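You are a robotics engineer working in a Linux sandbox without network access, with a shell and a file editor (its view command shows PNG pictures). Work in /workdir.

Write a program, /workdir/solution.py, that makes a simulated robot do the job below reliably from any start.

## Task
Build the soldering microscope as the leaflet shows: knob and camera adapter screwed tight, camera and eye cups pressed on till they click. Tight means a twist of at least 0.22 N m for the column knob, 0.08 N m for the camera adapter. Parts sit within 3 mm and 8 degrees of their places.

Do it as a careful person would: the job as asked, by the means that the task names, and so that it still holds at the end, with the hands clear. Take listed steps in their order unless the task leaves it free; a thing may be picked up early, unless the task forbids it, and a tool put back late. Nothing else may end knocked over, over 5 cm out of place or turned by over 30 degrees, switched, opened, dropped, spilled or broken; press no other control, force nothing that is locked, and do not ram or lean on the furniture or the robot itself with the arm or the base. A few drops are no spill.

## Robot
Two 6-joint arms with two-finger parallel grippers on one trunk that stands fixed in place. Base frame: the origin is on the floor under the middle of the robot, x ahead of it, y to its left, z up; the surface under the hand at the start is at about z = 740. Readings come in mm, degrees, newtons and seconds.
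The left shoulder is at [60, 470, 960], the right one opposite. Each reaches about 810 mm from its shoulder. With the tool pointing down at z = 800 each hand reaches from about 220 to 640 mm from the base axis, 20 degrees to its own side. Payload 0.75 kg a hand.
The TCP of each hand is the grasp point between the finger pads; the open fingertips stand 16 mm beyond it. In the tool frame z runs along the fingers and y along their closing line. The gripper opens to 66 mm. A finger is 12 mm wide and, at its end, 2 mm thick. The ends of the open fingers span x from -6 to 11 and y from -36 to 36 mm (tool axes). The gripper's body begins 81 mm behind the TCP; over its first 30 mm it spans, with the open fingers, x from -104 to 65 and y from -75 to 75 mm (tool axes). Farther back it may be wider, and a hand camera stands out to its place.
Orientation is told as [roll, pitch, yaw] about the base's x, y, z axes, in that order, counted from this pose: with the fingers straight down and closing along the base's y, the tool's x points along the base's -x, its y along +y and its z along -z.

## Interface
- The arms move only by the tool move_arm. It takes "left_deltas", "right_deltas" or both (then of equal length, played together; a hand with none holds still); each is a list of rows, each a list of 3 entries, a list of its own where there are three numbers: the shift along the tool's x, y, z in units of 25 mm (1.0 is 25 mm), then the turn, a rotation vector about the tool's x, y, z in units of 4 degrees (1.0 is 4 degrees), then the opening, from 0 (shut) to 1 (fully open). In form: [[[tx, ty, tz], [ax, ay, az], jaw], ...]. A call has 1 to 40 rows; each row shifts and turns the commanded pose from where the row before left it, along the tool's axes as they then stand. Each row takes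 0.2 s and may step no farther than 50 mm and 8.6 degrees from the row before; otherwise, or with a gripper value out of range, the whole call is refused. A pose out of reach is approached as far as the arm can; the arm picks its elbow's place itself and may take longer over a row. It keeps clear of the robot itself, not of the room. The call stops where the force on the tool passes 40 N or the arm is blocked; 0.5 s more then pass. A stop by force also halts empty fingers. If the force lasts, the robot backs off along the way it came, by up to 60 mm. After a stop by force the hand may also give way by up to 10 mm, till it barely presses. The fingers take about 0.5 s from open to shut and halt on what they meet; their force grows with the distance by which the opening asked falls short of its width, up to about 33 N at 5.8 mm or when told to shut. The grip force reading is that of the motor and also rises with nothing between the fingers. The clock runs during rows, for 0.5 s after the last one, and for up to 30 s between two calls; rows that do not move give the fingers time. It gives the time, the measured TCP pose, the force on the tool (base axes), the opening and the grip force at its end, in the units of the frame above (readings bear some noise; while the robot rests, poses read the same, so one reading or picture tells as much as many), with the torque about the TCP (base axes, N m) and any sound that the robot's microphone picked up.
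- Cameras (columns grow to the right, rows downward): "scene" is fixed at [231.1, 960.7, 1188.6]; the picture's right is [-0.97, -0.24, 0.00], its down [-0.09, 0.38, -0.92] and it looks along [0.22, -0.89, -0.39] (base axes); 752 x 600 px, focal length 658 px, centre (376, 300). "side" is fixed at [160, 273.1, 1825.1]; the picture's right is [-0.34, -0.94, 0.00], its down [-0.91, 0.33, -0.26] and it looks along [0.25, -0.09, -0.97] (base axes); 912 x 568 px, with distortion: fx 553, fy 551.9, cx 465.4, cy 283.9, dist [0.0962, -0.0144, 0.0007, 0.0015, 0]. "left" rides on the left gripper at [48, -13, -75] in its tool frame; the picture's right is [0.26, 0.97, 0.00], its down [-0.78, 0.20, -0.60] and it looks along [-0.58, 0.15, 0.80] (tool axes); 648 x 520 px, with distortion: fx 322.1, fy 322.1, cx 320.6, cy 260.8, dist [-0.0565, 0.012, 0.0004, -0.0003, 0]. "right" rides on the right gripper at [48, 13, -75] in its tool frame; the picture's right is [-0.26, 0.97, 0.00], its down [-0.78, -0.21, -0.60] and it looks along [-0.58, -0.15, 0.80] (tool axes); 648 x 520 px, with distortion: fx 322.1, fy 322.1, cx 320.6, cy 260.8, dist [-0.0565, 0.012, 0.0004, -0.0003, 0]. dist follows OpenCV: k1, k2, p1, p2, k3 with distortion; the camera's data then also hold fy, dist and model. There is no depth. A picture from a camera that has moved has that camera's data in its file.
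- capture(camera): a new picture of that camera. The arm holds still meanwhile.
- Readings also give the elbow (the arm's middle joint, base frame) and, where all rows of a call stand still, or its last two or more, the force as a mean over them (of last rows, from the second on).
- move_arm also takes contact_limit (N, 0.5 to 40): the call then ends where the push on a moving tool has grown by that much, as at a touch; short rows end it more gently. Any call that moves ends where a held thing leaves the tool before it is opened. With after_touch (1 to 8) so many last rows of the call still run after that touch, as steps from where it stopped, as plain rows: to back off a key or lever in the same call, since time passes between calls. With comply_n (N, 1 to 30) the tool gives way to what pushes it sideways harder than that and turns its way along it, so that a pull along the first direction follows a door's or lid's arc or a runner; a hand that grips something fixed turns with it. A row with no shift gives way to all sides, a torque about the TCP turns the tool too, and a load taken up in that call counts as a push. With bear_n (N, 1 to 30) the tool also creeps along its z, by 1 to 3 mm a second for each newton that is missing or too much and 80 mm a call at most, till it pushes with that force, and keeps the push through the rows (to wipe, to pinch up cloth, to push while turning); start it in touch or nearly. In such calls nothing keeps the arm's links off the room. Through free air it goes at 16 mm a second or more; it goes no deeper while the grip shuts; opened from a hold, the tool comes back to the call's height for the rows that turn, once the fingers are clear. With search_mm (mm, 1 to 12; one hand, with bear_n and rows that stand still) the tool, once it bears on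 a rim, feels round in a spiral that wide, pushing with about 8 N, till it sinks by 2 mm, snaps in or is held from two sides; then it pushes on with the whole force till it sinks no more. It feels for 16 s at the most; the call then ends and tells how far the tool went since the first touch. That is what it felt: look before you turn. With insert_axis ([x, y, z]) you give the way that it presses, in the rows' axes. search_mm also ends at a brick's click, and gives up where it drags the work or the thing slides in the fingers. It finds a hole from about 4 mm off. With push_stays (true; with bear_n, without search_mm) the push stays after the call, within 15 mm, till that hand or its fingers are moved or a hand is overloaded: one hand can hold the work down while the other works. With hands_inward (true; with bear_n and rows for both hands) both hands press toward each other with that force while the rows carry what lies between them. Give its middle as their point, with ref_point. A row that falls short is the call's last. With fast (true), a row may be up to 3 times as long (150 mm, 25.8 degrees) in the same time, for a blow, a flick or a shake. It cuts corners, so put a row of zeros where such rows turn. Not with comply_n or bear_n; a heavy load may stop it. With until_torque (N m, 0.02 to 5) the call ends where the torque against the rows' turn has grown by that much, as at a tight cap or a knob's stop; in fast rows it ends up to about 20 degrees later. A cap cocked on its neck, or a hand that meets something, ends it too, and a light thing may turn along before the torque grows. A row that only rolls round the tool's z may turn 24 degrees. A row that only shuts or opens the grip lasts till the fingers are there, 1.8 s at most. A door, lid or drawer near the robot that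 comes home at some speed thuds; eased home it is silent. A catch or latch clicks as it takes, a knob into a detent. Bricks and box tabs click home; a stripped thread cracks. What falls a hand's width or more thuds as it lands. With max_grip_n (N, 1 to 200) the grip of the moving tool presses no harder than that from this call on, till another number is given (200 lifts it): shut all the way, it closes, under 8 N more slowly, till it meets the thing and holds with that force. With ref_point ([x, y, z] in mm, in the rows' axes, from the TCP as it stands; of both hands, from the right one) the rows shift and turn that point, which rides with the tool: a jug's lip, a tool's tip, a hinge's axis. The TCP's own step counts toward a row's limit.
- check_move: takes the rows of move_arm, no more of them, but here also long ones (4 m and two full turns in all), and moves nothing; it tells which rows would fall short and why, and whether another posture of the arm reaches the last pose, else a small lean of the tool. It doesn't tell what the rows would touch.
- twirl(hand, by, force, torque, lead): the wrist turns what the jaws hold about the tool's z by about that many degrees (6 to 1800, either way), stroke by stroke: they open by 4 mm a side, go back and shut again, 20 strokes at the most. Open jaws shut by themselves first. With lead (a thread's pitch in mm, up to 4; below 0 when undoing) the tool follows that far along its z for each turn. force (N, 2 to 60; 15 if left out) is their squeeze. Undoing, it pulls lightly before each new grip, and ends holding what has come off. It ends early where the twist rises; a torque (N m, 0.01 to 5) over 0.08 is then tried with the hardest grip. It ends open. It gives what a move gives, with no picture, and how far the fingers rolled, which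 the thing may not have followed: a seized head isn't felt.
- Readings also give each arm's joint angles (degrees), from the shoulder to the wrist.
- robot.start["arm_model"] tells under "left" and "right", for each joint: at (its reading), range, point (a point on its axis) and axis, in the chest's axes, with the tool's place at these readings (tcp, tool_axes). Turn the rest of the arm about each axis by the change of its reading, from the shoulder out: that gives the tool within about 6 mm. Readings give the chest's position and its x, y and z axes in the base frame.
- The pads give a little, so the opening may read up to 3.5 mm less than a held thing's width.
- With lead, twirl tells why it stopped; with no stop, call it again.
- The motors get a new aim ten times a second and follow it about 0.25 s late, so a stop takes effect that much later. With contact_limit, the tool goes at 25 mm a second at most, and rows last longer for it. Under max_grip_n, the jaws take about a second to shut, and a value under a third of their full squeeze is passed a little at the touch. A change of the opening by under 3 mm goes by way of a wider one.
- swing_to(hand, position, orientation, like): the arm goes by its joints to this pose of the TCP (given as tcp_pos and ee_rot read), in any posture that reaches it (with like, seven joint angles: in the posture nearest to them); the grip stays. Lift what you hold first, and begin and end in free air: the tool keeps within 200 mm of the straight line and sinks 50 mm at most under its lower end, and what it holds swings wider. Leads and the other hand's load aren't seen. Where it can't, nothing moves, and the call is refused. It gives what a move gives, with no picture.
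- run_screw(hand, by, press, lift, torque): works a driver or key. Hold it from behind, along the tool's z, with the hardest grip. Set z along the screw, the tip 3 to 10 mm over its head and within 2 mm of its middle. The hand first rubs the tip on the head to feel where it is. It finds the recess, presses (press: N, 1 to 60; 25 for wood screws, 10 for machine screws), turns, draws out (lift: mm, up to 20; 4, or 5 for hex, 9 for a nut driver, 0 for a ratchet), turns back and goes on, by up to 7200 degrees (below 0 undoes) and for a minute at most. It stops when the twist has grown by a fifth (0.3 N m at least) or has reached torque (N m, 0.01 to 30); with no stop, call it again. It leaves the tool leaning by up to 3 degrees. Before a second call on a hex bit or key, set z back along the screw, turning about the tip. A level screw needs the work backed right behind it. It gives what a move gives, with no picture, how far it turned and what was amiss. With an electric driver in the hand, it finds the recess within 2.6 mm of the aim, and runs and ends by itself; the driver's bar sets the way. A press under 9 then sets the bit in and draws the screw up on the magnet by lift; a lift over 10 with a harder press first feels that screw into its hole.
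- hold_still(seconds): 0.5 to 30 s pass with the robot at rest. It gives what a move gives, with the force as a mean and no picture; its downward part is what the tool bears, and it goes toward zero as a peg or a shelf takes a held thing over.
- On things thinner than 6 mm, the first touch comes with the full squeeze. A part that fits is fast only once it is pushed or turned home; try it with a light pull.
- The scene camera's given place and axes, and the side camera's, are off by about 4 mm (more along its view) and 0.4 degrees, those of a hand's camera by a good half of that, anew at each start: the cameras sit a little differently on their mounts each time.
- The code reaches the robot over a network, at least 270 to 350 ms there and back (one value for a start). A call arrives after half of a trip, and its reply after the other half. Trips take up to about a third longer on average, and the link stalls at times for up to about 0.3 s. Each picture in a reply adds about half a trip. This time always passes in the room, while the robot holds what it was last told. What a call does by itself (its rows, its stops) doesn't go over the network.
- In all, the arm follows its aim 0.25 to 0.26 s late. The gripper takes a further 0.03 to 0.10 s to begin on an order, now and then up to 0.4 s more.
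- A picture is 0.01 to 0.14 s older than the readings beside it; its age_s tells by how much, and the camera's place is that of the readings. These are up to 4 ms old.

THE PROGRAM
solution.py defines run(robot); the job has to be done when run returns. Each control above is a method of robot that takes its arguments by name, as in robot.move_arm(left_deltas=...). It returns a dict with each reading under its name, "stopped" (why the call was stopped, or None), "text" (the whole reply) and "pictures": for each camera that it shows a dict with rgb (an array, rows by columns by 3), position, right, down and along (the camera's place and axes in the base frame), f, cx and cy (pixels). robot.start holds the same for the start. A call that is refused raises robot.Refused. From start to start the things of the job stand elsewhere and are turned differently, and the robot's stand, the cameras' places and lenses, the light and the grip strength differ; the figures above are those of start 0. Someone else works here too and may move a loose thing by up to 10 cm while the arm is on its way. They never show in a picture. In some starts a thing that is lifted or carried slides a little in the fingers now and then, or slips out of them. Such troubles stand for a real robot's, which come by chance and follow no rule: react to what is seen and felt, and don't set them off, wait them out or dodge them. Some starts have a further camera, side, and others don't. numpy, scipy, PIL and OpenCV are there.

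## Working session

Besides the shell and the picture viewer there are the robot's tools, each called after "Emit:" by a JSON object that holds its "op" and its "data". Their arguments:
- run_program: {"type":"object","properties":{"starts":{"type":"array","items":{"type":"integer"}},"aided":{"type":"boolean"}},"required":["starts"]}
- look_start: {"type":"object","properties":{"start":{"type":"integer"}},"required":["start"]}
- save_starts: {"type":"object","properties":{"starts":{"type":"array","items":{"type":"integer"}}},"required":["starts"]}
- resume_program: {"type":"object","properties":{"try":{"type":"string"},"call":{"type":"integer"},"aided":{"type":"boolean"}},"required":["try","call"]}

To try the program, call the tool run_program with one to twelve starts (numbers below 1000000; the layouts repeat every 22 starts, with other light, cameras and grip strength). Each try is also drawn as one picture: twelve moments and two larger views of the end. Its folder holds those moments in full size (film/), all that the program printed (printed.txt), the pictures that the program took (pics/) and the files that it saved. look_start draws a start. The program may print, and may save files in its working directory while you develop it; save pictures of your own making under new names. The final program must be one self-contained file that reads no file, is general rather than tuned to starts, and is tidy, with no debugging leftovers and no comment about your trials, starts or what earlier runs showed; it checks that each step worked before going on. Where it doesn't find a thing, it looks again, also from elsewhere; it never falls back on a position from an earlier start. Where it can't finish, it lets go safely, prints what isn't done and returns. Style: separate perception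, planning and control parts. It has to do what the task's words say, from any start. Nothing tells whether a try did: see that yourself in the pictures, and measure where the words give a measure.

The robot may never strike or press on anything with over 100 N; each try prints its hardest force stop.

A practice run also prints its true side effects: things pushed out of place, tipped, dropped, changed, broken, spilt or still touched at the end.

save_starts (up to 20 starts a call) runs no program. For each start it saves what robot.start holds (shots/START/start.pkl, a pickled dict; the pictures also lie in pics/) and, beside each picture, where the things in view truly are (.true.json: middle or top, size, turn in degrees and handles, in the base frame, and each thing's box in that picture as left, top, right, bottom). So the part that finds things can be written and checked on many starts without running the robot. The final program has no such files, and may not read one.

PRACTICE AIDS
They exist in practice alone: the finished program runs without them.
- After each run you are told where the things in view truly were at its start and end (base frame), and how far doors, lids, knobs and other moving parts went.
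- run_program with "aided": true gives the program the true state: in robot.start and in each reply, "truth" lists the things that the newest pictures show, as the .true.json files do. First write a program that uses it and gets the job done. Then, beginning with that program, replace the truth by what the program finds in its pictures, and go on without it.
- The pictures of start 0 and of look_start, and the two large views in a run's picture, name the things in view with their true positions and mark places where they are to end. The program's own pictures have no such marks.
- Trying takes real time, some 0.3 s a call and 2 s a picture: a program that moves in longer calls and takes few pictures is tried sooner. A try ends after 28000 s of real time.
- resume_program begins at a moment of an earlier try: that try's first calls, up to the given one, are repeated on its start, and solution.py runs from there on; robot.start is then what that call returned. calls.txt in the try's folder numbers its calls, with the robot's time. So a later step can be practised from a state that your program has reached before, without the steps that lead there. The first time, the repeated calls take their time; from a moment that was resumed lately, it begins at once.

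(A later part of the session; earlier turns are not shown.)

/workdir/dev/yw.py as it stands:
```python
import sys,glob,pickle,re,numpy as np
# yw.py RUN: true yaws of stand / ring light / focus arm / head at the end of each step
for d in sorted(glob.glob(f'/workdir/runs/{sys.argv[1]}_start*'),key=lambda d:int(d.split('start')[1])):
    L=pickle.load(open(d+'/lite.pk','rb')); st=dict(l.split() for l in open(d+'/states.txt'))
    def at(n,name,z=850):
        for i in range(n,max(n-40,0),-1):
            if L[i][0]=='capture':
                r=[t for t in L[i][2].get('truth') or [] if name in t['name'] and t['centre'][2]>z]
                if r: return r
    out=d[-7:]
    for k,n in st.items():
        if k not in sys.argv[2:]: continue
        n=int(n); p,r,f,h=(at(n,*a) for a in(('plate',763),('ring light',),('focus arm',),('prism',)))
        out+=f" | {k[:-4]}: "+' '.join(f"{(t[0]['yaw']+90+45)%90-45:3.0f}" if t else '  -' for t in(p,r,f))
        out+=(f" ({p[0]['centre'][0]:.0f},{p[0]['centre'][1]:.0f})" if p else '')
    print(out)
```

```bash
cd /workdir/dev; python yw.py 031 9done 10done 11done 12done 13done 14done 18done alldone; for s in 49 55 51; do echo == $s; awk '/DONE 9 /,/DONE 10 /' ../runs/031_start$s/notes.txt | grep -v -E "poke|review|inspect" | cut -c1-210; done
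```

```text
start48 | 9:   0   4   2 (503,-60) | 10:   0   1   1 (503,-59) | 11:   0   1   1 (503,-59) | 12:   0   1   1 (503,-59) | 13:   0   1   1 (503,-60) | 14:   0   1   1 (503,-60) | 18:   0   1   1 (503,-60) | all:   0   1   1 (503,-60)
start49 | 9:   0   1   3 (504,40) | 10:   0   3   4 (504,40) | 11:   0   3   4 (504,40) | 12:   0   3   4 (504,40) | 13:   0   2   3 (505,41) | 14:   0   3   3 (505,41) | 18:   0   2   3 (505,41) | all:   0   2   3 (505,41)
start50 | 9:   0   0   2 (504,-110) | 10:   0   1   1 (504,-110) | 11:   0   1   1 (504,-110) | 12:   0   1   1 (504,-110) | 13:   0   1   2 (504,-110) | 14:   0   1   2 (504,-110) | 18:   0   1   2 (504,-110) | all:   0   1   2 (504,-110)
start51 | 9:   0   2   0 (453,40) | 10:  -1   0  -1 (452,41) | 11:  -1   0  -2 (452,41) | 12:  -1   0  -2 (452,41) | 13:  -1   0  -1 (453,40) | 14:  -1   0  -1 (453,40) | 18:  -1   0  -1 (453,40) | all:  -1   0  -1 (453,40)
start54 | 9:   0  -4  -2 (504,39) | 10:   0   0  -1 (504,39) | 11:   0   0  -1 (504,39) | 12:   0   0  -1 (504,39) | 13:   0   0  -2 (505,40) | 14:   0   0  -2 (505,40) | 18:   0   0  -2 (505,40) | all:   0   0  -2 (505,40)
start55 | 9:   0   4   3 (453,-110) | 10:   0   2   3 (453,-110) | 11:   0   2   3 (453,-110) | 12:   0   2   3 (453,-110) | 13:   0   2   4 (454,-111) | 14:   0   2   4 (454,-111) | 18:   0   2   4 (454,-111) | all:   0   2   4 (454,-111)
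start58 | 9:   0   0  -1 (503,39) | 10:   0   0  -1 (503,39) | 11:   0   0  -1 (503,39) | 12:   0   0  -1 (503,39) | 13:   0   0  -2 (504,40) | 14:   0   0  -1 (504,40) | 18:   0   0  -1 (504,40) | all:   0   0  -1 (504,40)
start59 | 9:   0  -3   0 (503,40) | 10:   0   0   0 (503,40) | 11:   0   0   0 (503,40) | 12:   0   0   0 (503,40) | 13:   0   1   1 (503,39) | 14:   0   1   2 (503,39) | 18:   0   1   1 (503,39) | all:   0   1   2 (503,39)
start61 | 9:   0   3   7 (504,-59) | 10:   0   0   0 (504,-59) | 11:   0   0   0 (504,-59) | 12:   0   0   0 (504,-59) | 13:   0   1   1 (504,-60) | 14:   0   1   1 (504,-60) | 18:   0   1   1 (504,-60) | all:   0   1   1 (504,-60)
start62 | 9:   0   2 -17 (454,-109) | 10:   0   1   1 (454,-109) | 11:   0   1   1 (454,-109) | 12:   0   1   1 (454,-109) | 13:   0   2   1 (454,-109) | 14:   0   2   1 (454,-109) | 18:   0   2   1 (454,-109) | all:   0   2   1 (454,-109)
start63 | 9:   0  -3  -6 (455,-110) | 10:   0   2   1 (455,-109) | 11:   0   2   1 (455,-109) | 12:   0   2   1 (455,-109) | 13:   0   2   2 (455,-111) | 14:   0   2   2 (455,-111) | 18:   0   2   2 (455,-111) | all:   0   2   2 (455,-111)
start65 | 9:   0   0   1 (553,-110) | 10:   0   1   1 (553,-110) | 11:   0   1   1 (553,-110) | 12:   0   1   1 (553,-110) | 13:   0   1   0 (553,-109) | 14:   0   1   0 (553,-109) | 18:   0   1   0 (553,-109) | all:   0   1   0 (553,-109)
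== 49
448 DONE 9 column washer
486 == column knob right False 39.6 30.0
493 in (-0.3 -0.4 -0.5) 
494 shut 39.6 38.1
496 held T( -1  1 -1)[57/64 bg 0/0] (-0.0 0.1 -0.0 0.2 0.1 0.1)
500 down (-0.3 1.0 0.4 0.0 -0.2 -0.3) (-3.0 -5.8 2.5)
504 == column knob left True 39.6 60.0
511 in (-1.0 1.6 -0.8) 
512 in (-0.6 -0.4 -0.7) 
513 shut 39.6 38.2
515 held T( -2  1  0)[84/94 bg 533/629] (-1.3 -0.1 -0.5 0.2 -0.4 -0.3)
517 above T( -0  1  1)[94/101 bg 168/234] (-0.9 2.1 25.0) h 30.3 (0.6 0.2 0.3) F (-7.9 6.8 -1.4) 
521 hover T( -1  1  0)[93/100 bg 215/304 | 53/56 bg 438/545] (-0.2 -1.2 19.7) h 25.0 (-0.9 0.1 -0.0) F (-0.7 1.4 1.3) 
524 hover T( -1  1  1)[90/101 bg 291/361 | 48/56 bg 398/510] (0.9 0.3 5.6) h 10.9 (-0.0 -0.0 0.0) F (0.4 -1.3 2.4) 
525 hop (-0.1 -1.2 3.6) h 8.9 (-0.1 -0.3 -0.3) F (1.6 -0.6 2.0) 
526 hop (-0.2 0.3 1.8) h 7.1 (0.2 0.1 0.0) F (-5.2 5.2 -0.4) 
528 look T( -1  1  0)[91/96 bg 254/326 | 46/52 bg 378/495] (-0.3 0.3 1.7) h 7.0 (0.3 -0.0 0.1) F (-5.2 5.2 -0.4) 
529 touch (0.5 -0.0 -0.3) h 5.0 (0.1 -0.3 0.1) F (-1.2 -3.0 5.8) 
531 look T( -1  1  1)[88/98 bg 261/330 | 46/54 bg 378/489] ring:1/1 focu:2/1 knob:13/0z970 (-0.0 0.0 -0.1) h 5.2 (0.0 0.1 0.1) F (-1.2 -3.0 5.8) 
532 range 5 -35 0.0
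533 turn (-0.1 0.2 -0.2) h 5.1 (-0.0 0.4 -34.7) F (5.8 -7.2 -0.5) 
535 turn 75.0 40.3 38.1 (7.0 -26.0 5.0)  (0.8 -0.4 2.2) h 7.5 (-0.2 -0.6 -35.3) F (8.7 -8.5 -2.2) 
537 turn 115.0 40.1 38.2 (14.0 6.0 7.0)  (0.4 -0.5 -0.0) h 5.3 (-0.3 -0.4 -35.0) F (6.8 -7.1 -0.3) 
539 turn 154.6 39.6 38.6 (6.0 7.0 9.0)  (-0.8 0.9 -1.6) h 3.7 (0.0 0.3 -34.7) F (3.3 -6.6 -1.3) 
542 turn 194.7 40.1 38.4 (-4.0 -10.0 5.0) ring:2/1 focu:2/1 knob:175/0z969 (0.3 -0.4 -0.4) h 4.9 (-0.1 -0.3 -34.9) F (3.1 -4.3 -2.5) 
544 turn 234.6 40.0 37.9 (9.0 10.0 11.0)  (0.0 0.2 -3.0) h 2.3 (-0.1 -0.0 -34.9) F (8.5 -9.5 -2.9) 
546 turn 274.3 39.7 38.3 (-14.0 1.0 2.0)  (-0.4 0.4 -0.7) h 4.6 (0.2 0.3 -34.7) F (5.0 -6.0 -2.5) 
548 turn 313.3 39.0 38.5 (0.0 7.0 8.0)  (-0.0 0.1 -0.6) h 4.7 (0.0 -0.1 -34.5) F (5.8 -6.7 -2.6) 
551 turn 353.6 40.3 38.5 (1.0 -13.0 6.0) ring:2/1 focu:3/1 knob:15/0z969 (0.5 -0.2 -1.8) h 3.5 (-0.1 -0.1 -34.9) F (7.3 -6.5 -2.5) 
553 turn 393.1 39.5 38.4 (12.0 16.0 3.0)  (0.3 -0.0 -0.7) h 4.6 (-0.0 -0.4 -34.6) F (5.6 -6.2 -1.3) 
555 turn 432.9 39.8 38.3 (4.0 -19.0 5.0)  (0.1 0.0 -2.2) h 3.1 (-0.0 -0.5 -34.8) F (7.6 -9.6 -2.6) 
557 turn 473.2 40.3 38.3 (-17.0 -14.0 3.0)  (0.1 -0.2 -1.8) h 3.5 (-0.2 -0.1 -35.1) F (7.8 -6.7 -4.0) 
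560 turn 513.0 39.8 38.3 (2.0 14.0 6.0) ring:2/1 focu:3/1 knob:214/0z968 (-0.1 -0.0 -2.2) h 3.1 (-0.0 -0.2 -34.9) F (7.5 -7.2 -2.2) 
562 turn 552.8 39.7 38.1 (-7.0 -22.0 -2.0)  (-0.8 0.4 -3.1) h 2.2 (0.0 0.1 -34.9) F (3.2 -3.6 -3.7) 
564 turn 592.4 39.6 38.2 (4.0 8.0 9.0)  (0.4 -0.2 -1.5) h 3.8 (-0.1 -0.1 -34.5) F (7.5 -8.4 -2.4) 
566 turn 632.3 39.9 38.4 (-19.0 -15.0 2.0)  (0.1 0.1 -2.5) h 2.8 (-0.1 -0.1 -34.8) F (7.9 -7.0 -3.6) 
569 turn 672.0 39.7 38.7 (-9.0 8.0 4.0) ring:2/1 focu:3/1 knob:54/0z968 (-0.3 0.1 -2.2) h 3.1 (-0.0 -0.3 -34.7) F (5.5 -7.0 -1.1) 
571 turn 711.8 39.7 38.3 (-11.0 -10.0 3.0)  (-0.1 0.1 -3.0) h 2.3 (0.1 -0.3 -34.7) F (6.6 -6.5 -1.9) 
573 turn 751.5 39.8 38.3 (14.0 20.0 9.0)  (-0.3 0.4 -3.1) h 2.2 (-0.0 0.2 -34.8) F (6.6 -7.6 -2.7) 
575 turn 791.6 40.0 38.0 (2.0 -17.0 3.0)  (0.4 -0.0 -2.7) h 2.6 (-0.0 -0.2 -35.0) F (5.2 -6.6 -2.4) 
578 turn 831.5 40.0 38.1 (24.0 2.0 10.0) ring:3/1 focu:4/1 knob:253/0z967 (-1.0 0.7 -4.1) h 1.2 (0.1 -0.2 -35.0) F (4.2 -7.5 -2.4) 
580 turn 871.5 40.0 38.5 (-10.0 -5.0 9.0)  (1.0 -0.7 -1.9) h 3.4 (-0.3 -0.6 -34.9) F (9.1 -10.1 -2.5) 
582 turn 911.4 39.8 38.3 (3.0 -7.0 0.0)  (-0.2 0.3 -3.5) h 1.8 (0.0 -0.1 -34.8) F (2.5 -3.1 -2.8) 
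584 turn 950.9 39.6 38.0 (-25.0 -12.0 -7.0)  (0.3 -0.3 -3.5) h 1.8 (-0.2 -0.4 -34.8) F (10.7 -10.3 -4.4) 
587 turn 991.1 40.1 38.2 (12.0 18.0 10.0) ring:3/1 focu:4/1 knob:92/0z967 (-0.2 0.5 -5.1) h 0.2 (0.2 0.0 -34.9) F (4.2 -5.6 0.6) 
589 turn 1030.6 39.5 38.4 (-22.0 -13.0 -2.0)  (-0.3 -0.0 -3.1) h 2.2 (-0.1 -0.1 -34.8) F (5.6 -5.9 -4.1) 
591 turn 1070.6 40.0 38.4 (-1.0 -20.0 1.0)  (-0.4 0.5 -3.8) h 1.5 (0.1 -0.2 -35.0) F (1.9 -2.7 -2.5) 
593 turn 1110.3 39.7 38.4 (-6.0 5.0 13.0)  (0.5 -0.1 -3.9) h 1.4 (-0.3 -0.2 -34.6) F (13.0 -12.6 -3.4) 
596 turn 1150.0 39.7 38.1 (25.0 -19.0 5.0) ring:3/1 focu:5/1 knob:-69/0z966 (-0.8 0.7 -5.3) h -0.0 (0.2 -0.2 -34.8) F (7.9 -10.4 -3.8) 
598 turn 1190.6 40.6 38.3 (10.0 10.0 9.0)  (-0.6 0.7 -5.5) h -0.2 (0.0 0.3 -35.2) F (5.7 -4.9 0.1) 
600 turn 1230.3 39.7 38.6 (-1.0 -12.0 1.0)  (0.1 0.3 -3.8) h 1.5 (-0.0 -0.1 -34.9) F (5.3 -5.3 -3.1) 
602 turn 1270.3 40.1 38.6 (5.0 8.0 9.0)  (0.2 -0.0 -4.7) h 0.6 (-0.0 -0.0 -34.9) F (8.2 -7.1 -2.4) 
605 turn 1309.5 39.2 38.2 (3.0 12.0 9.0) ring:4/1 focu:5/1 knob:130/0z965 (-0.2 -0.0 -4.6) h 0.7 (0.0 -0.2 -34.5) F (4.7 -5.0 -1.1) 
607 turn 1349.6 40.1 38.2 (-6.0 -21.0 1.0)  (-0.6 0.4 -4.4) h 0.9 (-0.0 -0.0 -35.0) F (1.7 -2.7 -3.6) 
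609 turn 1389.5 39.9 38.1 (2.0 -19.0 8.0)  (1.0 -0.2 -5.4) h -0.1 (-0.1 -0.3 -34.9) F (6.3 -8.3 -3.4) 
611 turn 1429.4 39.9 38.3 (-17.0 9.0 8.0)  (0.6 -0.1 -4.6) h 0.7 (-0.4 -0.2 -34.7) F (8.9 -10.1 -2.9) 
614 turn 1468.5 39.1 38.5 (5.0 3.0 11.0) ring:3/0 focu:4/0 knob:-30/0z965 (-0.5 0.6 -6.0) h -0.7 (0.1 0.1 -34.5) F (6.8 -8.4 -2.8) 
617 turn 1502.7 34.2 38.3 (-37.0 -6.0 -59.0) ring:3/0 focu:4/0 knob:-64/0z965 (0.1 0.0 -5.0) h 0.3 (-0.0 -0.2 -29.0) F (4.3 -0.5 -3.0) stopped in row 9 (left hand): the torque grew by the amount 
620 turn 1503.5 0.8 38.4 (-20.0 -11.0 -53.0) ring:3/0 focu:4/0 knob:-64/0z965 (-1.0 0.1 -8.1) h -2.8 (0.3 0.3 4.4) F (-6.4 10.6 -3.0) stopped in row 4 (left hand): the torque grew by the amount 
621   back (1.0 -0.2 -3.4) 
624 turn 1506.9 3.4 38.1 (-15.0 -9.0 -60.0) ring:3/0 focu:4/0 knob:-68/0z965 (-2.2 0.1 -4.4) h 0.9 (-0.3 -0.3 1.4) F (-6.3 9.0 -3.3) stopped in row 4 (left hand): the torque grew by the amount 
627 left T( -3  1  0)[94/115 bg 268/303] ring:3/0 focu:4/0 knob:-68/0z965 (-2.1 -0.0 -5.3) h 0.0 (0.1 0.5 -0.1) F (5.8 -7.1 -1.0) 
627 DONE 10 column knob
== 55
466 DONE 9 column washer
493 == column knob right True 39.6 40.0
500 in (0.1 -0.0 -0.4) 
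501 shut 39.6 38.7
503 held T(  0  2  0)[134/167 bg 44/44] (0.2 0.0 -0.7 0.1 0.2 -0.1)
505 above T( -0  3  1)[140/169 bg 338/437] (2.9 -2.8 28.8) h 34.1 (-0.3 0.3 -0.6) F (-9.2 -4.9 -2.7) 
509 hover T( -0  3  1)[141/165 bg 340/421 | 61/79 bg 233/305] (-0.1 1.3 15.4) h 20.7 (0.1 -0.2 0.3) F (1.6 0.8 2.1) 
512 hover T( -1  3  1)[147/168 bg 332/374 | 56/77 bg 206/247] (-0.4 0.6 3.5) h 8.8 (-0.1 0.3 -0.1) F (0.0 1.3 2.3) 
513 hop (0.1 -0.0 4.8) h 10.1 (0.1 0.1 0.1) F (-0.1 0.1 2.9) 
515 look T( -0  3  1)[140/168 bg 337/385 | 60/79 bg 200/256] (0.1 0.2 4.7) h 10.0 (0.1 0.0 0.1) F (-0.1 0.1 2.9) 
516 touch (0.2 0.4 0.2) h 5.5 (0.5 -0.2 -0.3) F (-4.5 -0.4 2.9) 
518 look T( -0  3  1)[142/167 bg 327/363 | 50/77 bg 186/230] ring:2/1 focu:3/1 knob:173/0z970 (-0.0 -0.4 0.3) h 5.6 (-0.4 0.4 -0.4) F (-4.5 -0.4 2.9) 
519 range 20 -90 0.0
520 turn (0.0 -0.2 -0.2) h 5.1 (0.2 -0.5 -90.5) F (-6.6 -7.2 0.4) 
522 turn 200.4 110.3 38.7 (24.0 3.0 16.0)  (1.0 -0.1 -0.8) h 4.5 (0.4 0.1 -90.2) F (-7.2 -6.8 0.1) 
524 turn 309.7 109.3 38.4 (20.0 6.0 8.0)  (-0.9 0.1 -1.0) h 4.3 (0.1 0.3 -89.7) F (-6.8 -8.8 0.2) 
526 turn 420.6 110.8 38.2 (36.0 1.0 8.0)  (-0.0 0.3 -2.1) h 3.2 (0.0 0.2 -90.4) F (-5.4 -8.9 -0.4) 
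529 turn 531.2 110.6 38.2 (48.0 -2.0 16.0) ring:2/1 focu:3/1 knob:2/0z968 (0.2 0.2 -0.9) h 4.4 (0.1 0.1 -90.5) F (-9.2 -8.5 -0.2) 
531 turn 641.4 110.3 38.3 (38.0 -8.0 8.0)  (0.4 0.1 -3.3) h 2.0 (-0.2 -0.0 -90.4) F (-7.9 -6.8 -0.4) 
533 turn 751.6 110.1 38.6 (18.0 -10.0 7.0)  (-0.4 0.1 -3.3) h 2.0 (0.1 0.2 -90.3) F (-7.7 -8.1 -0.4) 
535 turn 861.5 109.9 38.6 (43.0 -2.0 13.0)  (-0.6 0.6 -3.9) h 1.4 (-0.0 0.5 -90.1) F (-9.6 -9.1 -0.3) 
538 turn 972.1 110.6 38.4 (44.0 3.0 14.0) ring:3/1 focu:3/1 knob:-80/0z967 (0.3 0.3 -3.5) h 1.8 (0.2 0.0 -90.3) F (-6.3 -7.6 0.2) 
540 turn 1082.7 110.5 38.7 (49.0 -1.0 10.0)  (-0.0 0.2 -4.1) h 1.2 (0.1 0.3 -90.4) F (-7.1 -7.9 -0.1) 
542 turn 1192.8 110.2 38.7 (36.0 -5.0 13.0)  (0.2 0.5 -5.2) h 0.1 (0.3 0.1 -90.4) F (-6.6 -10.2 0.4) 
544 turn 1303.0 110.1 38.5 (48.0 -2.0 10.0)  (0.2 0.5 -4.0) h 1.3 (0.3 0.2 -90.2) F (-5.3 -8.4 -1.5) 
547 turn 1413.2 110.2 38.6 (65.0 -1.0 14.0) ring:2/0 focu:3/0 knob:198/0z965 (-0.7 0.8 -6.0) h -0.7 (-0.1 0.4 -90.4) F (-9.7 -10.8 0.2) 
550 turn 1494.1 80.9 38.3 (-19.0 14.0 -44.0) ring:2/0 focu:3/0 knob:119/0z965 (0.4 0.5 -5.8) h -0.5 (-0.0 -0.1 -60.9) F (0.3 4.3 3.5) stopped in row 16 (right hand): the torque grew by the amoun
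553 turn 1498.7 4.7 38.6 (19.0 -12.0 -42.0) ring:2/0 focu:3/0 knob:114/0z965 (0.3 0.9 -8.1) h -2.8 (-0.4 -0.0 15.8) F (-10.4 -3.1 -2.6) stopped in row 4 (right hand): the torque grew by the amount
556 turn 1507.7 9.0 38.2 (10.0 -9.0 -39.0) ring:2/0 focu:3/0 knob:106/0z965 (0.3 0.8 -8.3) h -3.0 (-0.4 0.1 11.8) F (-8.9 -2.4 -0.3) stopped in row 6 (right hand): the torque grew by the amount
559 left T( -1  2  1)[130/156 bg 321/388] ring:2/0 focu:3/0 knob:106/0z965 (-0.5 -1.1 -4.9) h 0.4 (-1.1 0.2 -0.0) F (4.0 2.0 -2.3) 
559 DONE 10 column knob
== 51
395 DONE 9 column washer
440 == column knob right True 39.6 60.0
447 in (0.7 0.5 -0.3) 
448 shut 39.6 38.4
450 held T( -3 -1  1)[91/98 bg 199/208] (0.1 0.1 0.5 -0.0 0.3 0.1)
452 above T( -2 -1  0)[101/107 bg 179/215] (-0.8 1.5 27.6) h 32.9 (0.3 0.1 -0.0) F (1.6 -0.9 1.0) 
456 hover T( -2 -1  1)[97/107 bg 293/324 | 70/74 bg 312/370] (0.1 -0.9 17.7) h 23.0 (0.1 -0.2 0.3) F (0.9 2.4 1.4) 
459 hover T( -2 -0  1)[92/102 bg 291/329 | 55/68 bg 275/332] (1.3 -0.6 4.3) h 9.6 (-0.0 -0.3 -0.2) F (1.6 2.2 3.0) 
460 hop (-0.2 -0.8 0.2) h 5.5 (-0.4 0.1 -0.0) F (-4.5 -2.0 0.6) 
461 hop (-0.2 0.8 5.6) h 10.9 (0.2 0.1 0.3) F (3.1 1.5 2.2) 
462 hop (0.1 0.7 4.5) h 9.8 (0.1 -0.2 0.1) F (1.8 1.9 2.6) 
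463 hop (-0.5 -0.1 4.4) h 9.7 (0.1 0.1 0.1) F (1.9 1.8 1.9) 
465 look T( -2 -0  1)[121/129 bg 305/331 | 63/73 bg 264/329] (-0.1 0.9 4.1) h 9.4 (1.3 -0.5 0.2) F (1.9 1.8 1.9) 
466 touch (0.5 0.1 -0.5) h 4.8 (0.1 -0.0 -0.2) F (1.2 1.1 4.8) 
468 look T( -2 -1  0)[107/113 bg 278/307 | 57/70 bg 261/307] ring:1/1 focu:1/1 knob:-31/0z970 (-0.3 -0.3 -0.3) h 5.0 (0.4 0.2 -0.2) F (1.2 1.1 4.8) 
469 range 15 -60 0.0
470 turn (-0.4 -0.4 -0.1) h 5.2 (-0.0 -0.3 -60.7) F (-9.1 -11.9 2.5) 
472 turn 135.3 74.8 38.3 (7.0 10.0 5.0)  (-0.5 -0.1 -0.7) h 4.6 (0.3 0.1 -59.9) F (-8.1 -13.4 0.1) 
474 turn 210.0 74.7 38.5 (16.0 5.0 10.0)  (-0.6 -0.0 -1.1) h 4.2 (0.3 0.1 -60.0) F (-5.8 -11.8 0.2) 
476 turn 285.2 75.2 38.2 (24.0 7.0 6.0)  (-0.7 -0.1 -1.1) h 4.2 (0.0 0.6 -60.2) F (-11.0 -15.3 0.0) 
479 turn 360.7 75.5 38.6 (16.0 -4.0 11.0) ring:2/1 focu:1/1 knob:-32/0z969 (-0.1 0.2 -1.5) h 3.8 (0.2 0.2 -60.2) F (-5.6 -10.1 0.1) 
481 turn 435.9 75.2 38.2 (32.0 -5.0 9.0)  (-0.9 0.0 -1.3) h 4.0 (0.3 0.1 -60.5) F (-11.4 -15.6 0.3) 
483 turn 511.0 75.1 38.1 (12.0 14.0 8.0)  (-0.7 0.0 -1.2) h 4.1 (0.0 0.3 -60.1) F (-10.7 -15.3 0.0) 
485 turn 585.9 74.8 38.5 (3.0 8.0 12.0)  (-0.1 0.4 -1.6) h 3.7 (0.6 -0.2 -60.0) F (-7.1 -13.2 -0.3) 
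488 turn 661.4 75.6 38.7 (13.0 -4.0 1.0) ring:2/1 focu:1/1 knob:27/0z968 (-0.6 0.3 -2.2) h 3.1 (0.4 0.0 -60.4) F (-6.7 -10.3 -0.1) 
490 turn 736.6 75.1 38.3 (37.0 5.0 10.0)  (-0.8 -0.1 -3.9) h 1.4 (0.0 0.4 -60.2) F (-6.8 -11.1 -1.9) 
492 turn 811.9 75.3 38.7 (32.0 6.0 7.0)  (-1.2 0.2 -3.2) h 2.1 (0.1 0.4 -60.3) F (-7.3 -12.7 -1.9) 
494 turn 886.8 74.9 38.5 (30.0 9.0 12.0)  (-1.2 0.0 -3.1) h 2.2 (0.3 0.2 -60.1) F (-9.3 -15.3 -0.2) 
497 turn 962.3 75.5 38.3 (27.0 11.0 10.0) ring:2/1 focu:1/1 knob:83/0z967 (-0.6 0.3 -3.5) h 1.8 (0.1 0.2 -60.2) F (-6.5 -11.2 -0.5) 
499 turn 1036.9 74.7 39.0 (14.0 9.0 7.0)  (-1.3 0.4 -4.3) h 1.0 (0.4 0.2 -59.9) F (-7.8 -12.8 -0.8) 
501 turn 1112.6 75.7 37.9 (27.0 7.0 8.0)  (-0.8 0.5 -3.2) h 2.1 (0.2 0.3 -60.4) F (-7.0 -11.5 -0.8) 
503 turn 1187.4 74.8 38.4 (10.0 -7.0 7.0)  (-0.7 0.4 -4.9) h 0.4 (0.2 0.3 -60.0) F (-6.6 -11.2 -0.7) 
506 turn 1262.5 75.1 38.3 (9.0 2.0 9.0) ring:2/1 focu:2/1 knob:142/0z966 (-0.8 0.6 -4.5) h 0.8 (0.3 0.3 -60.0) F (-7.6 -12.1 -1.1) 
508 turn 1337.7 75.2 38.4 (13.0 23.0 -1.0)  (-0.5 0.7 -3.5) h 1.8 (0.5 0.3 -60.1) F (-6.2 -9.8 0.9) 
510 turn 1412.1 74.4 38.4 (12.0 -2.0 4.0)  (-1.1 0.5 -4.7) h 0.6 (0.3 0.1 -59.5) F (-5.5 -8.2 -0.8) 
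512 turn 1487.2 75.1 38.6 (12.0 14.0 9.0)  (-1.1 0.5 -5.8) h -0.5 (0.2 0.1 -60.0) F (-11.5 -15.2 0.7) 
515 turn 1511.5 24.3 38.0 (17.0 -25.0 -27.0) ring:1/0 focu:1/0 knob:254/0z965 (-0.3 -0.9 -6.0) h -0.7 (-0.3 -0.1 -9.4) F (-4.5 -0.9 -3.4) stopped in row 7 (right hand): the torque grew by the amount
517 turn 1586.1 74.6 38.4 (-14.0 9.0 19.0)  (0.5 0.5 -7.8) h -2.5 (-0.3 -0.2 -59.4) F (-6.5 -10.5 -1.0) 
520 turn 1596.5 10.3 38.5 (7.0 -6.0 -29.0) ring:1/0 focu:0/0 knob:249/0z965 (-0.1 -1.0 -6.5) h -1.2 (-0.1 -0.4 4.5) F (-6.4 -3.0 -1.1) stopped in row 5 (right hand): the torque grew by the amount
521   back (0.1 1.1 -3.7) 
522   back (1.6 -1.6 -6.1) 
525 turn 1630.8 34.3 38.4 (17.0 -4.0 -24.0) ring:1/0 focu:0/0 knob:248/0z965 (-0.8 -0.6 -8.9) h -3.6 (-0.5 0.3 -19.6) F (0.3 -0.5 0.0) stopped in row 14 (right hand): the torque grew by the amoun
528 turn 1706.0 75.2 38.4 (2.0 -5.0 11.0) ring:1/0 focu:0/0 knob:247/0z965 (-0.7 0.2 -8.0) h -2.7 (-0.5 0.1 -60.0) F (-7.9 -11.5 -1.9) 
531 turn 1720.4 14.4 38.6 (13.0 -4.0 -29.0) ring:1/0 focu:0/0 knob:247/0z965 (-0.0 -0.7 -5.4) h -0.1 (-0.3 -0.2 0.8) F (-4.4 -1.4 -3.7) stopped in row 5 (right hand): the torque grew by the amount
532   back (0.7 0.8 -4.0) 
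533   back (-0.4 -0.2 -5.6) 
536 turn 1732.3 12.0 38.7 (17.0 -16.0 -18.0) ring:1/0 focu:0/0 knob:246/0z965 (-0.4 -1.8 -6.2) h -0.9 (-0.6 -0.1 2.8) F (-5.4 -2.8 -2.5) stopped in row 7 (right hand): the torque grew by the amount
537   back (0.3 -0.0 -4.3) 
540 turn 1743.8 11.5 38.5 (18.0 -10.0 -21.0) ring:1/0 focu:0/0 knob:246/0z965 (-0.3 -1.7 -8.8) h -3.5 (-0.6 -0.2 3.5) F (-7.2 -2.6 -2.1) stopped in row 7 (right hand): the torque grew by the amount
541   back (-0.5 1.2 -4.0) 
544 turn 1757.1 13.3 38.5 (22.0 -13.0 -17.0) ring:1/0 focu:0/0 knob:246/0z965 (-0.2 -1.2 -7.0) h -1.7 (-0.6 -0.2 1.5) F (-6.2 -3.1 -2.7) stopped in row 8 (right hand): the torque grew by the amount
545   back (0.5 0.1 -3.9) 
547 turn 1832.0 74.9 38.2 (-1.0 -10.0 3.0)  (-0.6 -0.0 -5.5) h -0.2 (0.0 -0.4 -59.5) F (-7.6 -11.9 -2.2) 
550 turn 1833.2 1.2 38.7 (6.0 -9.0 -51.0) ring:1/0 focu:0/0 knob:245/0z965 (0.4 -0.1 -3.7) h 1.6 (0.2 -0.2 14.3) F (-12.4 -7.2 -2.4) stopped in row 2 (right hand): the torque grew by the amount
551   back (0.3 0.4 -4.5) 
553 turn 1908.1 74.9 38.3 (11.0 7.0 37.0)  (0.4 -0.4 -6.3) h -1.0 (-0.3 -0.5 -59.8) F (-5.1 -12.7 -2.0) 
556 turn 1908.7 0.6 38.9 (-3.0 -11.0 -40.0) ring:1/0 focu:0/0 knob:244/0z965 (-0.0 -0.3 -2.4) h 2.9 (-0.2 0.3 13.9) F (-10.5 -7.4 -2.0) stopped in row 3 (right hand): the torque grew by the amount
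557   back (0.2 0.6 -4.9) 
559 turn 1983.4 74.7 38.1 (-11.0 -2.0 21.0)  (0.1 -0.1 -3.6) h 1.7 (0.1 -0.9 -59.8) F (-6.5 -11.7 -1.6) 
562 turn 1984.4 1.0 38.7 (2.0 -8.0 -49.0) ring:1/0 focu:0/0 knob:242/0z965 (0.1 -0.6 -2.5) h 2.8 (0.1 -0.3 13.9) F (-12.0 -7.0 -1.5) stopped in row 3 (right hand): the torque grew by the amount
563   back (1.4 0.2 -3.5) 
566 turn 1998.1 13.7 38.4 (0.0 -3.0 -35.0) ring:1/0 focu:0/0 knob:242/0z965 (-0.3 -1.2 -5.7) h -0.4 (-0.4 -1.1 1.0) F (-2.9 -0.3 -2.7) stopped in row 7 (right hand): the torque grew by the amount
567   back (0.1 0.7 -4.0) 
568   back (0.5 -1.0 -4.4) 
571 turn 2015.3 17.2 38.4 (11.0 3.0 -25.0) ring:1/0 focu:0/0 knob:242/0z965 (-0.5 -0.9 -8.5) h -3.2 (-0.7 -0.1 -2.7) F (-4.4 -2.2 -1.1) stopped in row 9 (right hand): the torque grew by the amount
572   back (-0.2 0.4 -3.9) 
573   back (1.0 -0.3 -6.4) 
576 turn 2033.4 18.1 38.7 (6.0 -8.0 -23.0) ring:1/0 focu:0/0 knob:242/0z965 (-0.9 -1.5 -7.6) h -2.3 (-0.5 -0.0 -2.9) F (-5.0 -0.5 -1.0) stopped in row 9 (right hand): the torque grew by the amount
577   back (0.8 0.0 -3.9) 
578   back (-0.5 0.9 -3.7) 
580 turn 2108.3 74.8 38.4 (-16.0 -2.0 19.0)  (-0.2 -0.4 -4.1) h 1.2 (-0.2 -0.4 -60.1) F (-4.5 -6.9 -1.7) 
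583 turn 2108.9 0.7 38.8 (1.0 -4.0 -40.0) ring:1/0 focu:-1/0 knob:241/0z965 (-0.2 0.1 -1.7) h 3.6 (-0.1 0.3 13.7) F (-11.9 -7.9 -0.7) stopped in row 3 (right hand): the torque grew by the amount
584   back (0.7 0.9 -4.6) 
587 turn 2128.3 19.3 38.5 (1.0 1.0 -32.0) ring:1/0 focu:-1/0 knob:240/0z965 (-0.7 -1.3 -7.3) h -2.0 (-0.1 -0.3 -4.6) F (1.0 2.0 -1.9) stopped in row 9 (right hand): the torque grew by the amount
588   back (-0.3 -0.1 -3.8) 
590 turn 2203.2 74.9 38.8 (-6.0 -1.0 24.0)  (0.0 -0.5 -7.7) h -2.4 (-0.0 -0.2 -59.6) F (-6.3 -11.1 -0.6) 
593 turn 2203.6 0.5 38.5 (-1.0 -9.0 -45.0) ring:0/0 focu:-1/0 knob:239/0z965 (-0.1 0.8 -3.5) h 1.8 (0.6 -0.3 14.8) F (-12.0 -8.0 -2.8) stopped in row 2 (right hand): the torque grew by the amount
595 turn 2278.7 75.0 38.2 (-5.0 1.0 22.0)  (0.7 -0.7 -8.7) h -3.4 (-0.4 -0.6 -59.7) F (-5.0 -10.0 -0.7) 
598 turn 2278.8 0.2 38.4 (7.0 0.0 -42.0) ring:0/0 focu:-1/0 knob:238/0z965 (-0.4 -1.4 -6.3) h -1.0 (-0.2 0.1 14.6) F (-12.7 -7.6 -1.2) stopped in row 3 (right hand): the torque grew by the amount
599   back (0.6 0.9 -3.7) 
600   back (-0.4 -0.8 -6.2) 
602 turn 2353.9 75.1 38.2 (-5.0 4.0 42.0)  (0.7 -0.8 -4.8) h 0.5 (-0.4 -0.2 -60.1) F (-5.2 -11.5 -3.0) 
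603   back (-0.1 -0.4 4.6) 
604   back (0.3 0.3 -9.7) 
607 turn 2355.1 1.2 38.8 (-6.0 -3.0 -42.0) ring:0/0 focu:-1/0 knob:237/0z965 (-0.6 0.1 -5.8) h -0.5 (0.3 0.2 13.9) F (-9.9 -4.5 -3.2) stopped in row 4 (right hand): the torque grew by the amount
608   back (0.2 0.2 -4.0) 
610 turn 2429.8 74.7 38.2 (3.0 -15.0 40.0)  (1.8 -0.7 -7.1) h -1.8 (-0.0 -0.5 -59.8) F (-1.6 -9.5 -4.3) 
613 turn 2430.5 0.7 38.6 (4.0 -10.0 -32.0) ring:0/0 focu:-1/0 knob:236/0z965 (-0.6 -0.1 -3.1) h 2.2 (-0.1 -0.2 14.3) F (-11.4 -7.7 -2.3) stopped in row 3 (right hand): the torque grew by the amount
614   back (0.5 1.0 -3.8) 
615   back (-0.2 -0.1 -8.0) 
617 turn 2505.5 74.9 38.5 (4.0 -3.0 47.0)  (0.9 -0.6 -7.2) h -1.9 (-0.5 -0.1 -59.9) F (-3.7 -11.8 -3.8) 
618   back (-0.1 -0.1 5.6) 
619   back (1.0 -0.3 -4.9) 
622 turn 2530.8 25.4 38.4 (7.0 -15.0 -34.0) ring:0/0 focu:-1/0 knob:235/0z965 (-1.2 -0.4 -13.5) h -8.2 (-0.7 0.3 -10.3) F (-2.0 -0.4 -2.6) stopped in row 7 (right hand): the torque grew by the amount
623   back (0.6 -0.8 -3.7) 
625 turn 2606.1 75.3 38.3 (2.0 2.0 39.0)  (2.2 -0.5 -6.5) h -1.2 (0.1 -0.5 -59.8) F (0.7 -1.7 -1.7) 
628 turn 2606.5 0.4 38.3 (13.0 2.0 -3.0) ring:0/0 focu:-1/0 knob:234/0z965 (-0.9 1.0 -2.8) h 2.5 (0.3 -0.1 14.8) F (-10.5 -7.3 -3.2) stopped in row 3 (right hand): the torque grew by the amount
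631 left T( -2 -2  1)[129/144 bg 240/266] ring:0/0 focu:-1/0 knob:234/0z965 (-1.0 -1.7 -5.1) h 0.2 (-0.5 -0.2 0.1) F (11.5 8.2 -0.8) 
631 SETBACK the column knob is not fast
636 in (0.3 -0.8 0.9) 
637 shut 39.6 38.1
637 range 15 -85 0.0
637 turn (-0.6 -0.6 -5.7) h -0.4 (0.1 0.5 0.0) F (-10.1 9.8 2.4) 
640 turn 1.6 1.6 38.8 (1.0 1.0 -41.0) ring:0/0 focu:-1/0 knob:235/0z965 (1.5 0.8 0.9) h 6.2 (-0.1 0.0 13.8) F (-6.9 8.6 0.5) stopped in row 4 (left hand): the torque grew by the amount 
641   back (1.2 1.6 -4.2) 
642   back (-1.0 -1.6 3.8) 
645 turn 15.3 13.7 38.2 (-9.0 -10.0 -32.0) ring:0/0 focu:-1/0 knob:234/0z965 (0.1 1.2 1.8) h 7.1 (-0.1 0.0 1.2) F (-1.9 5.2 -0.5) stopped in row 8 (left hand): the torque grew by the amount 
648 turn 17.6 2.3 38.6 (-5.0 2.0 -46.0) ring:0/0 focu:-1/0 knob:235/0z965 (1.0 0.8 -3.1) h 2.2 (0.1 0.0 13.6) F (-5.3 8.2 -2.4) stopped in row 4 (left hand): the torque grew by the amount 
651 turn 30.5 12.9 38.5 (-10.0 -16.0 -43.0) ring:0/0 focu:-1/0 knob:235/0z965 (0.4 1.0 -3.1) h 2.2 (-0.1 0.5 3.3) F (-5.5 7.0 -1.7) stopped in row 7 (left hand): the torque grew by the amount 
652   back (1.1 1.2 -3.2) 
655 turn 43.1 12.6 38.3 (-4.0 -5.0 -34.0) ring:0/0 focu:-1/0 knob:235/0z965 (-0.3 1.2 2.1) h 7.4 (-0.1 0.0 1.8) F (-2.5 3.9 -0.3) stopped in row 7 (left hand): the torque grew by the amount 
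658 turn 44.4 1.3 38.6 (-10.0 -8.0 -38.0) ring:0/0 focu:-1/0 knob:235/0z965 (0.4 0.9 -3.2) h 2.1 (0.2 0.1 14.7) F (-7.1 8.9 -1.3) stopped in row 4 (left hand): the torque grew by the amount 
659   back (0.7 0.9 -3.8) 
662 turn 58.5 14.2 38.3 (-10.0 -9.0 -32.0) ring:0/0 focu:-1/0 knob:235/0z965 (-0.1 1.2 1.6) h 6.9 (-0.5 0.0 0.6) F (-1.6 5.7 -0.1) stopped in row 8 (left hand): the torque grew by the amount 
663   back (0.7 1.6 -3.0) 
664   back (-1.9 -2.6 1.7) 
667 turn 60.9 2.3 38.6 (-11.0 -12.0 -44.0) ring:0/0 focu:-1/0 knob:235/0z965 (0.9 1.2 0.2) h 5.5 (0.1 -0.1 12.4) F (-4.8 8.6 -0.3) stopped in row 4 (left hand): the torque grew by the amount 
668   back (0.2 1.3 -4.1) 
671 turn 63.1 2.2 38.7 (-22.0 -21.0 -37.0) ring:0/0 focu:-1/0 knob:235/0z965 (-1.0 0.5 1.2) h 6.5 (-0.1 0.2 12.6) F (-6.9 10.3 -0.4) stopped in row 4 (left hand): the torque grew by the amount 
674 left T( -2 -1  0)[126/141 bg 185/223] ring:0/0 focu:-1/0 knob:235/0z965 (-1.3 -0.7 -5.5) h -0.2 (-0.3 0.7 -0.0) F (9.4 -11.0 1.1) 
674 DONE 10 column knob
```

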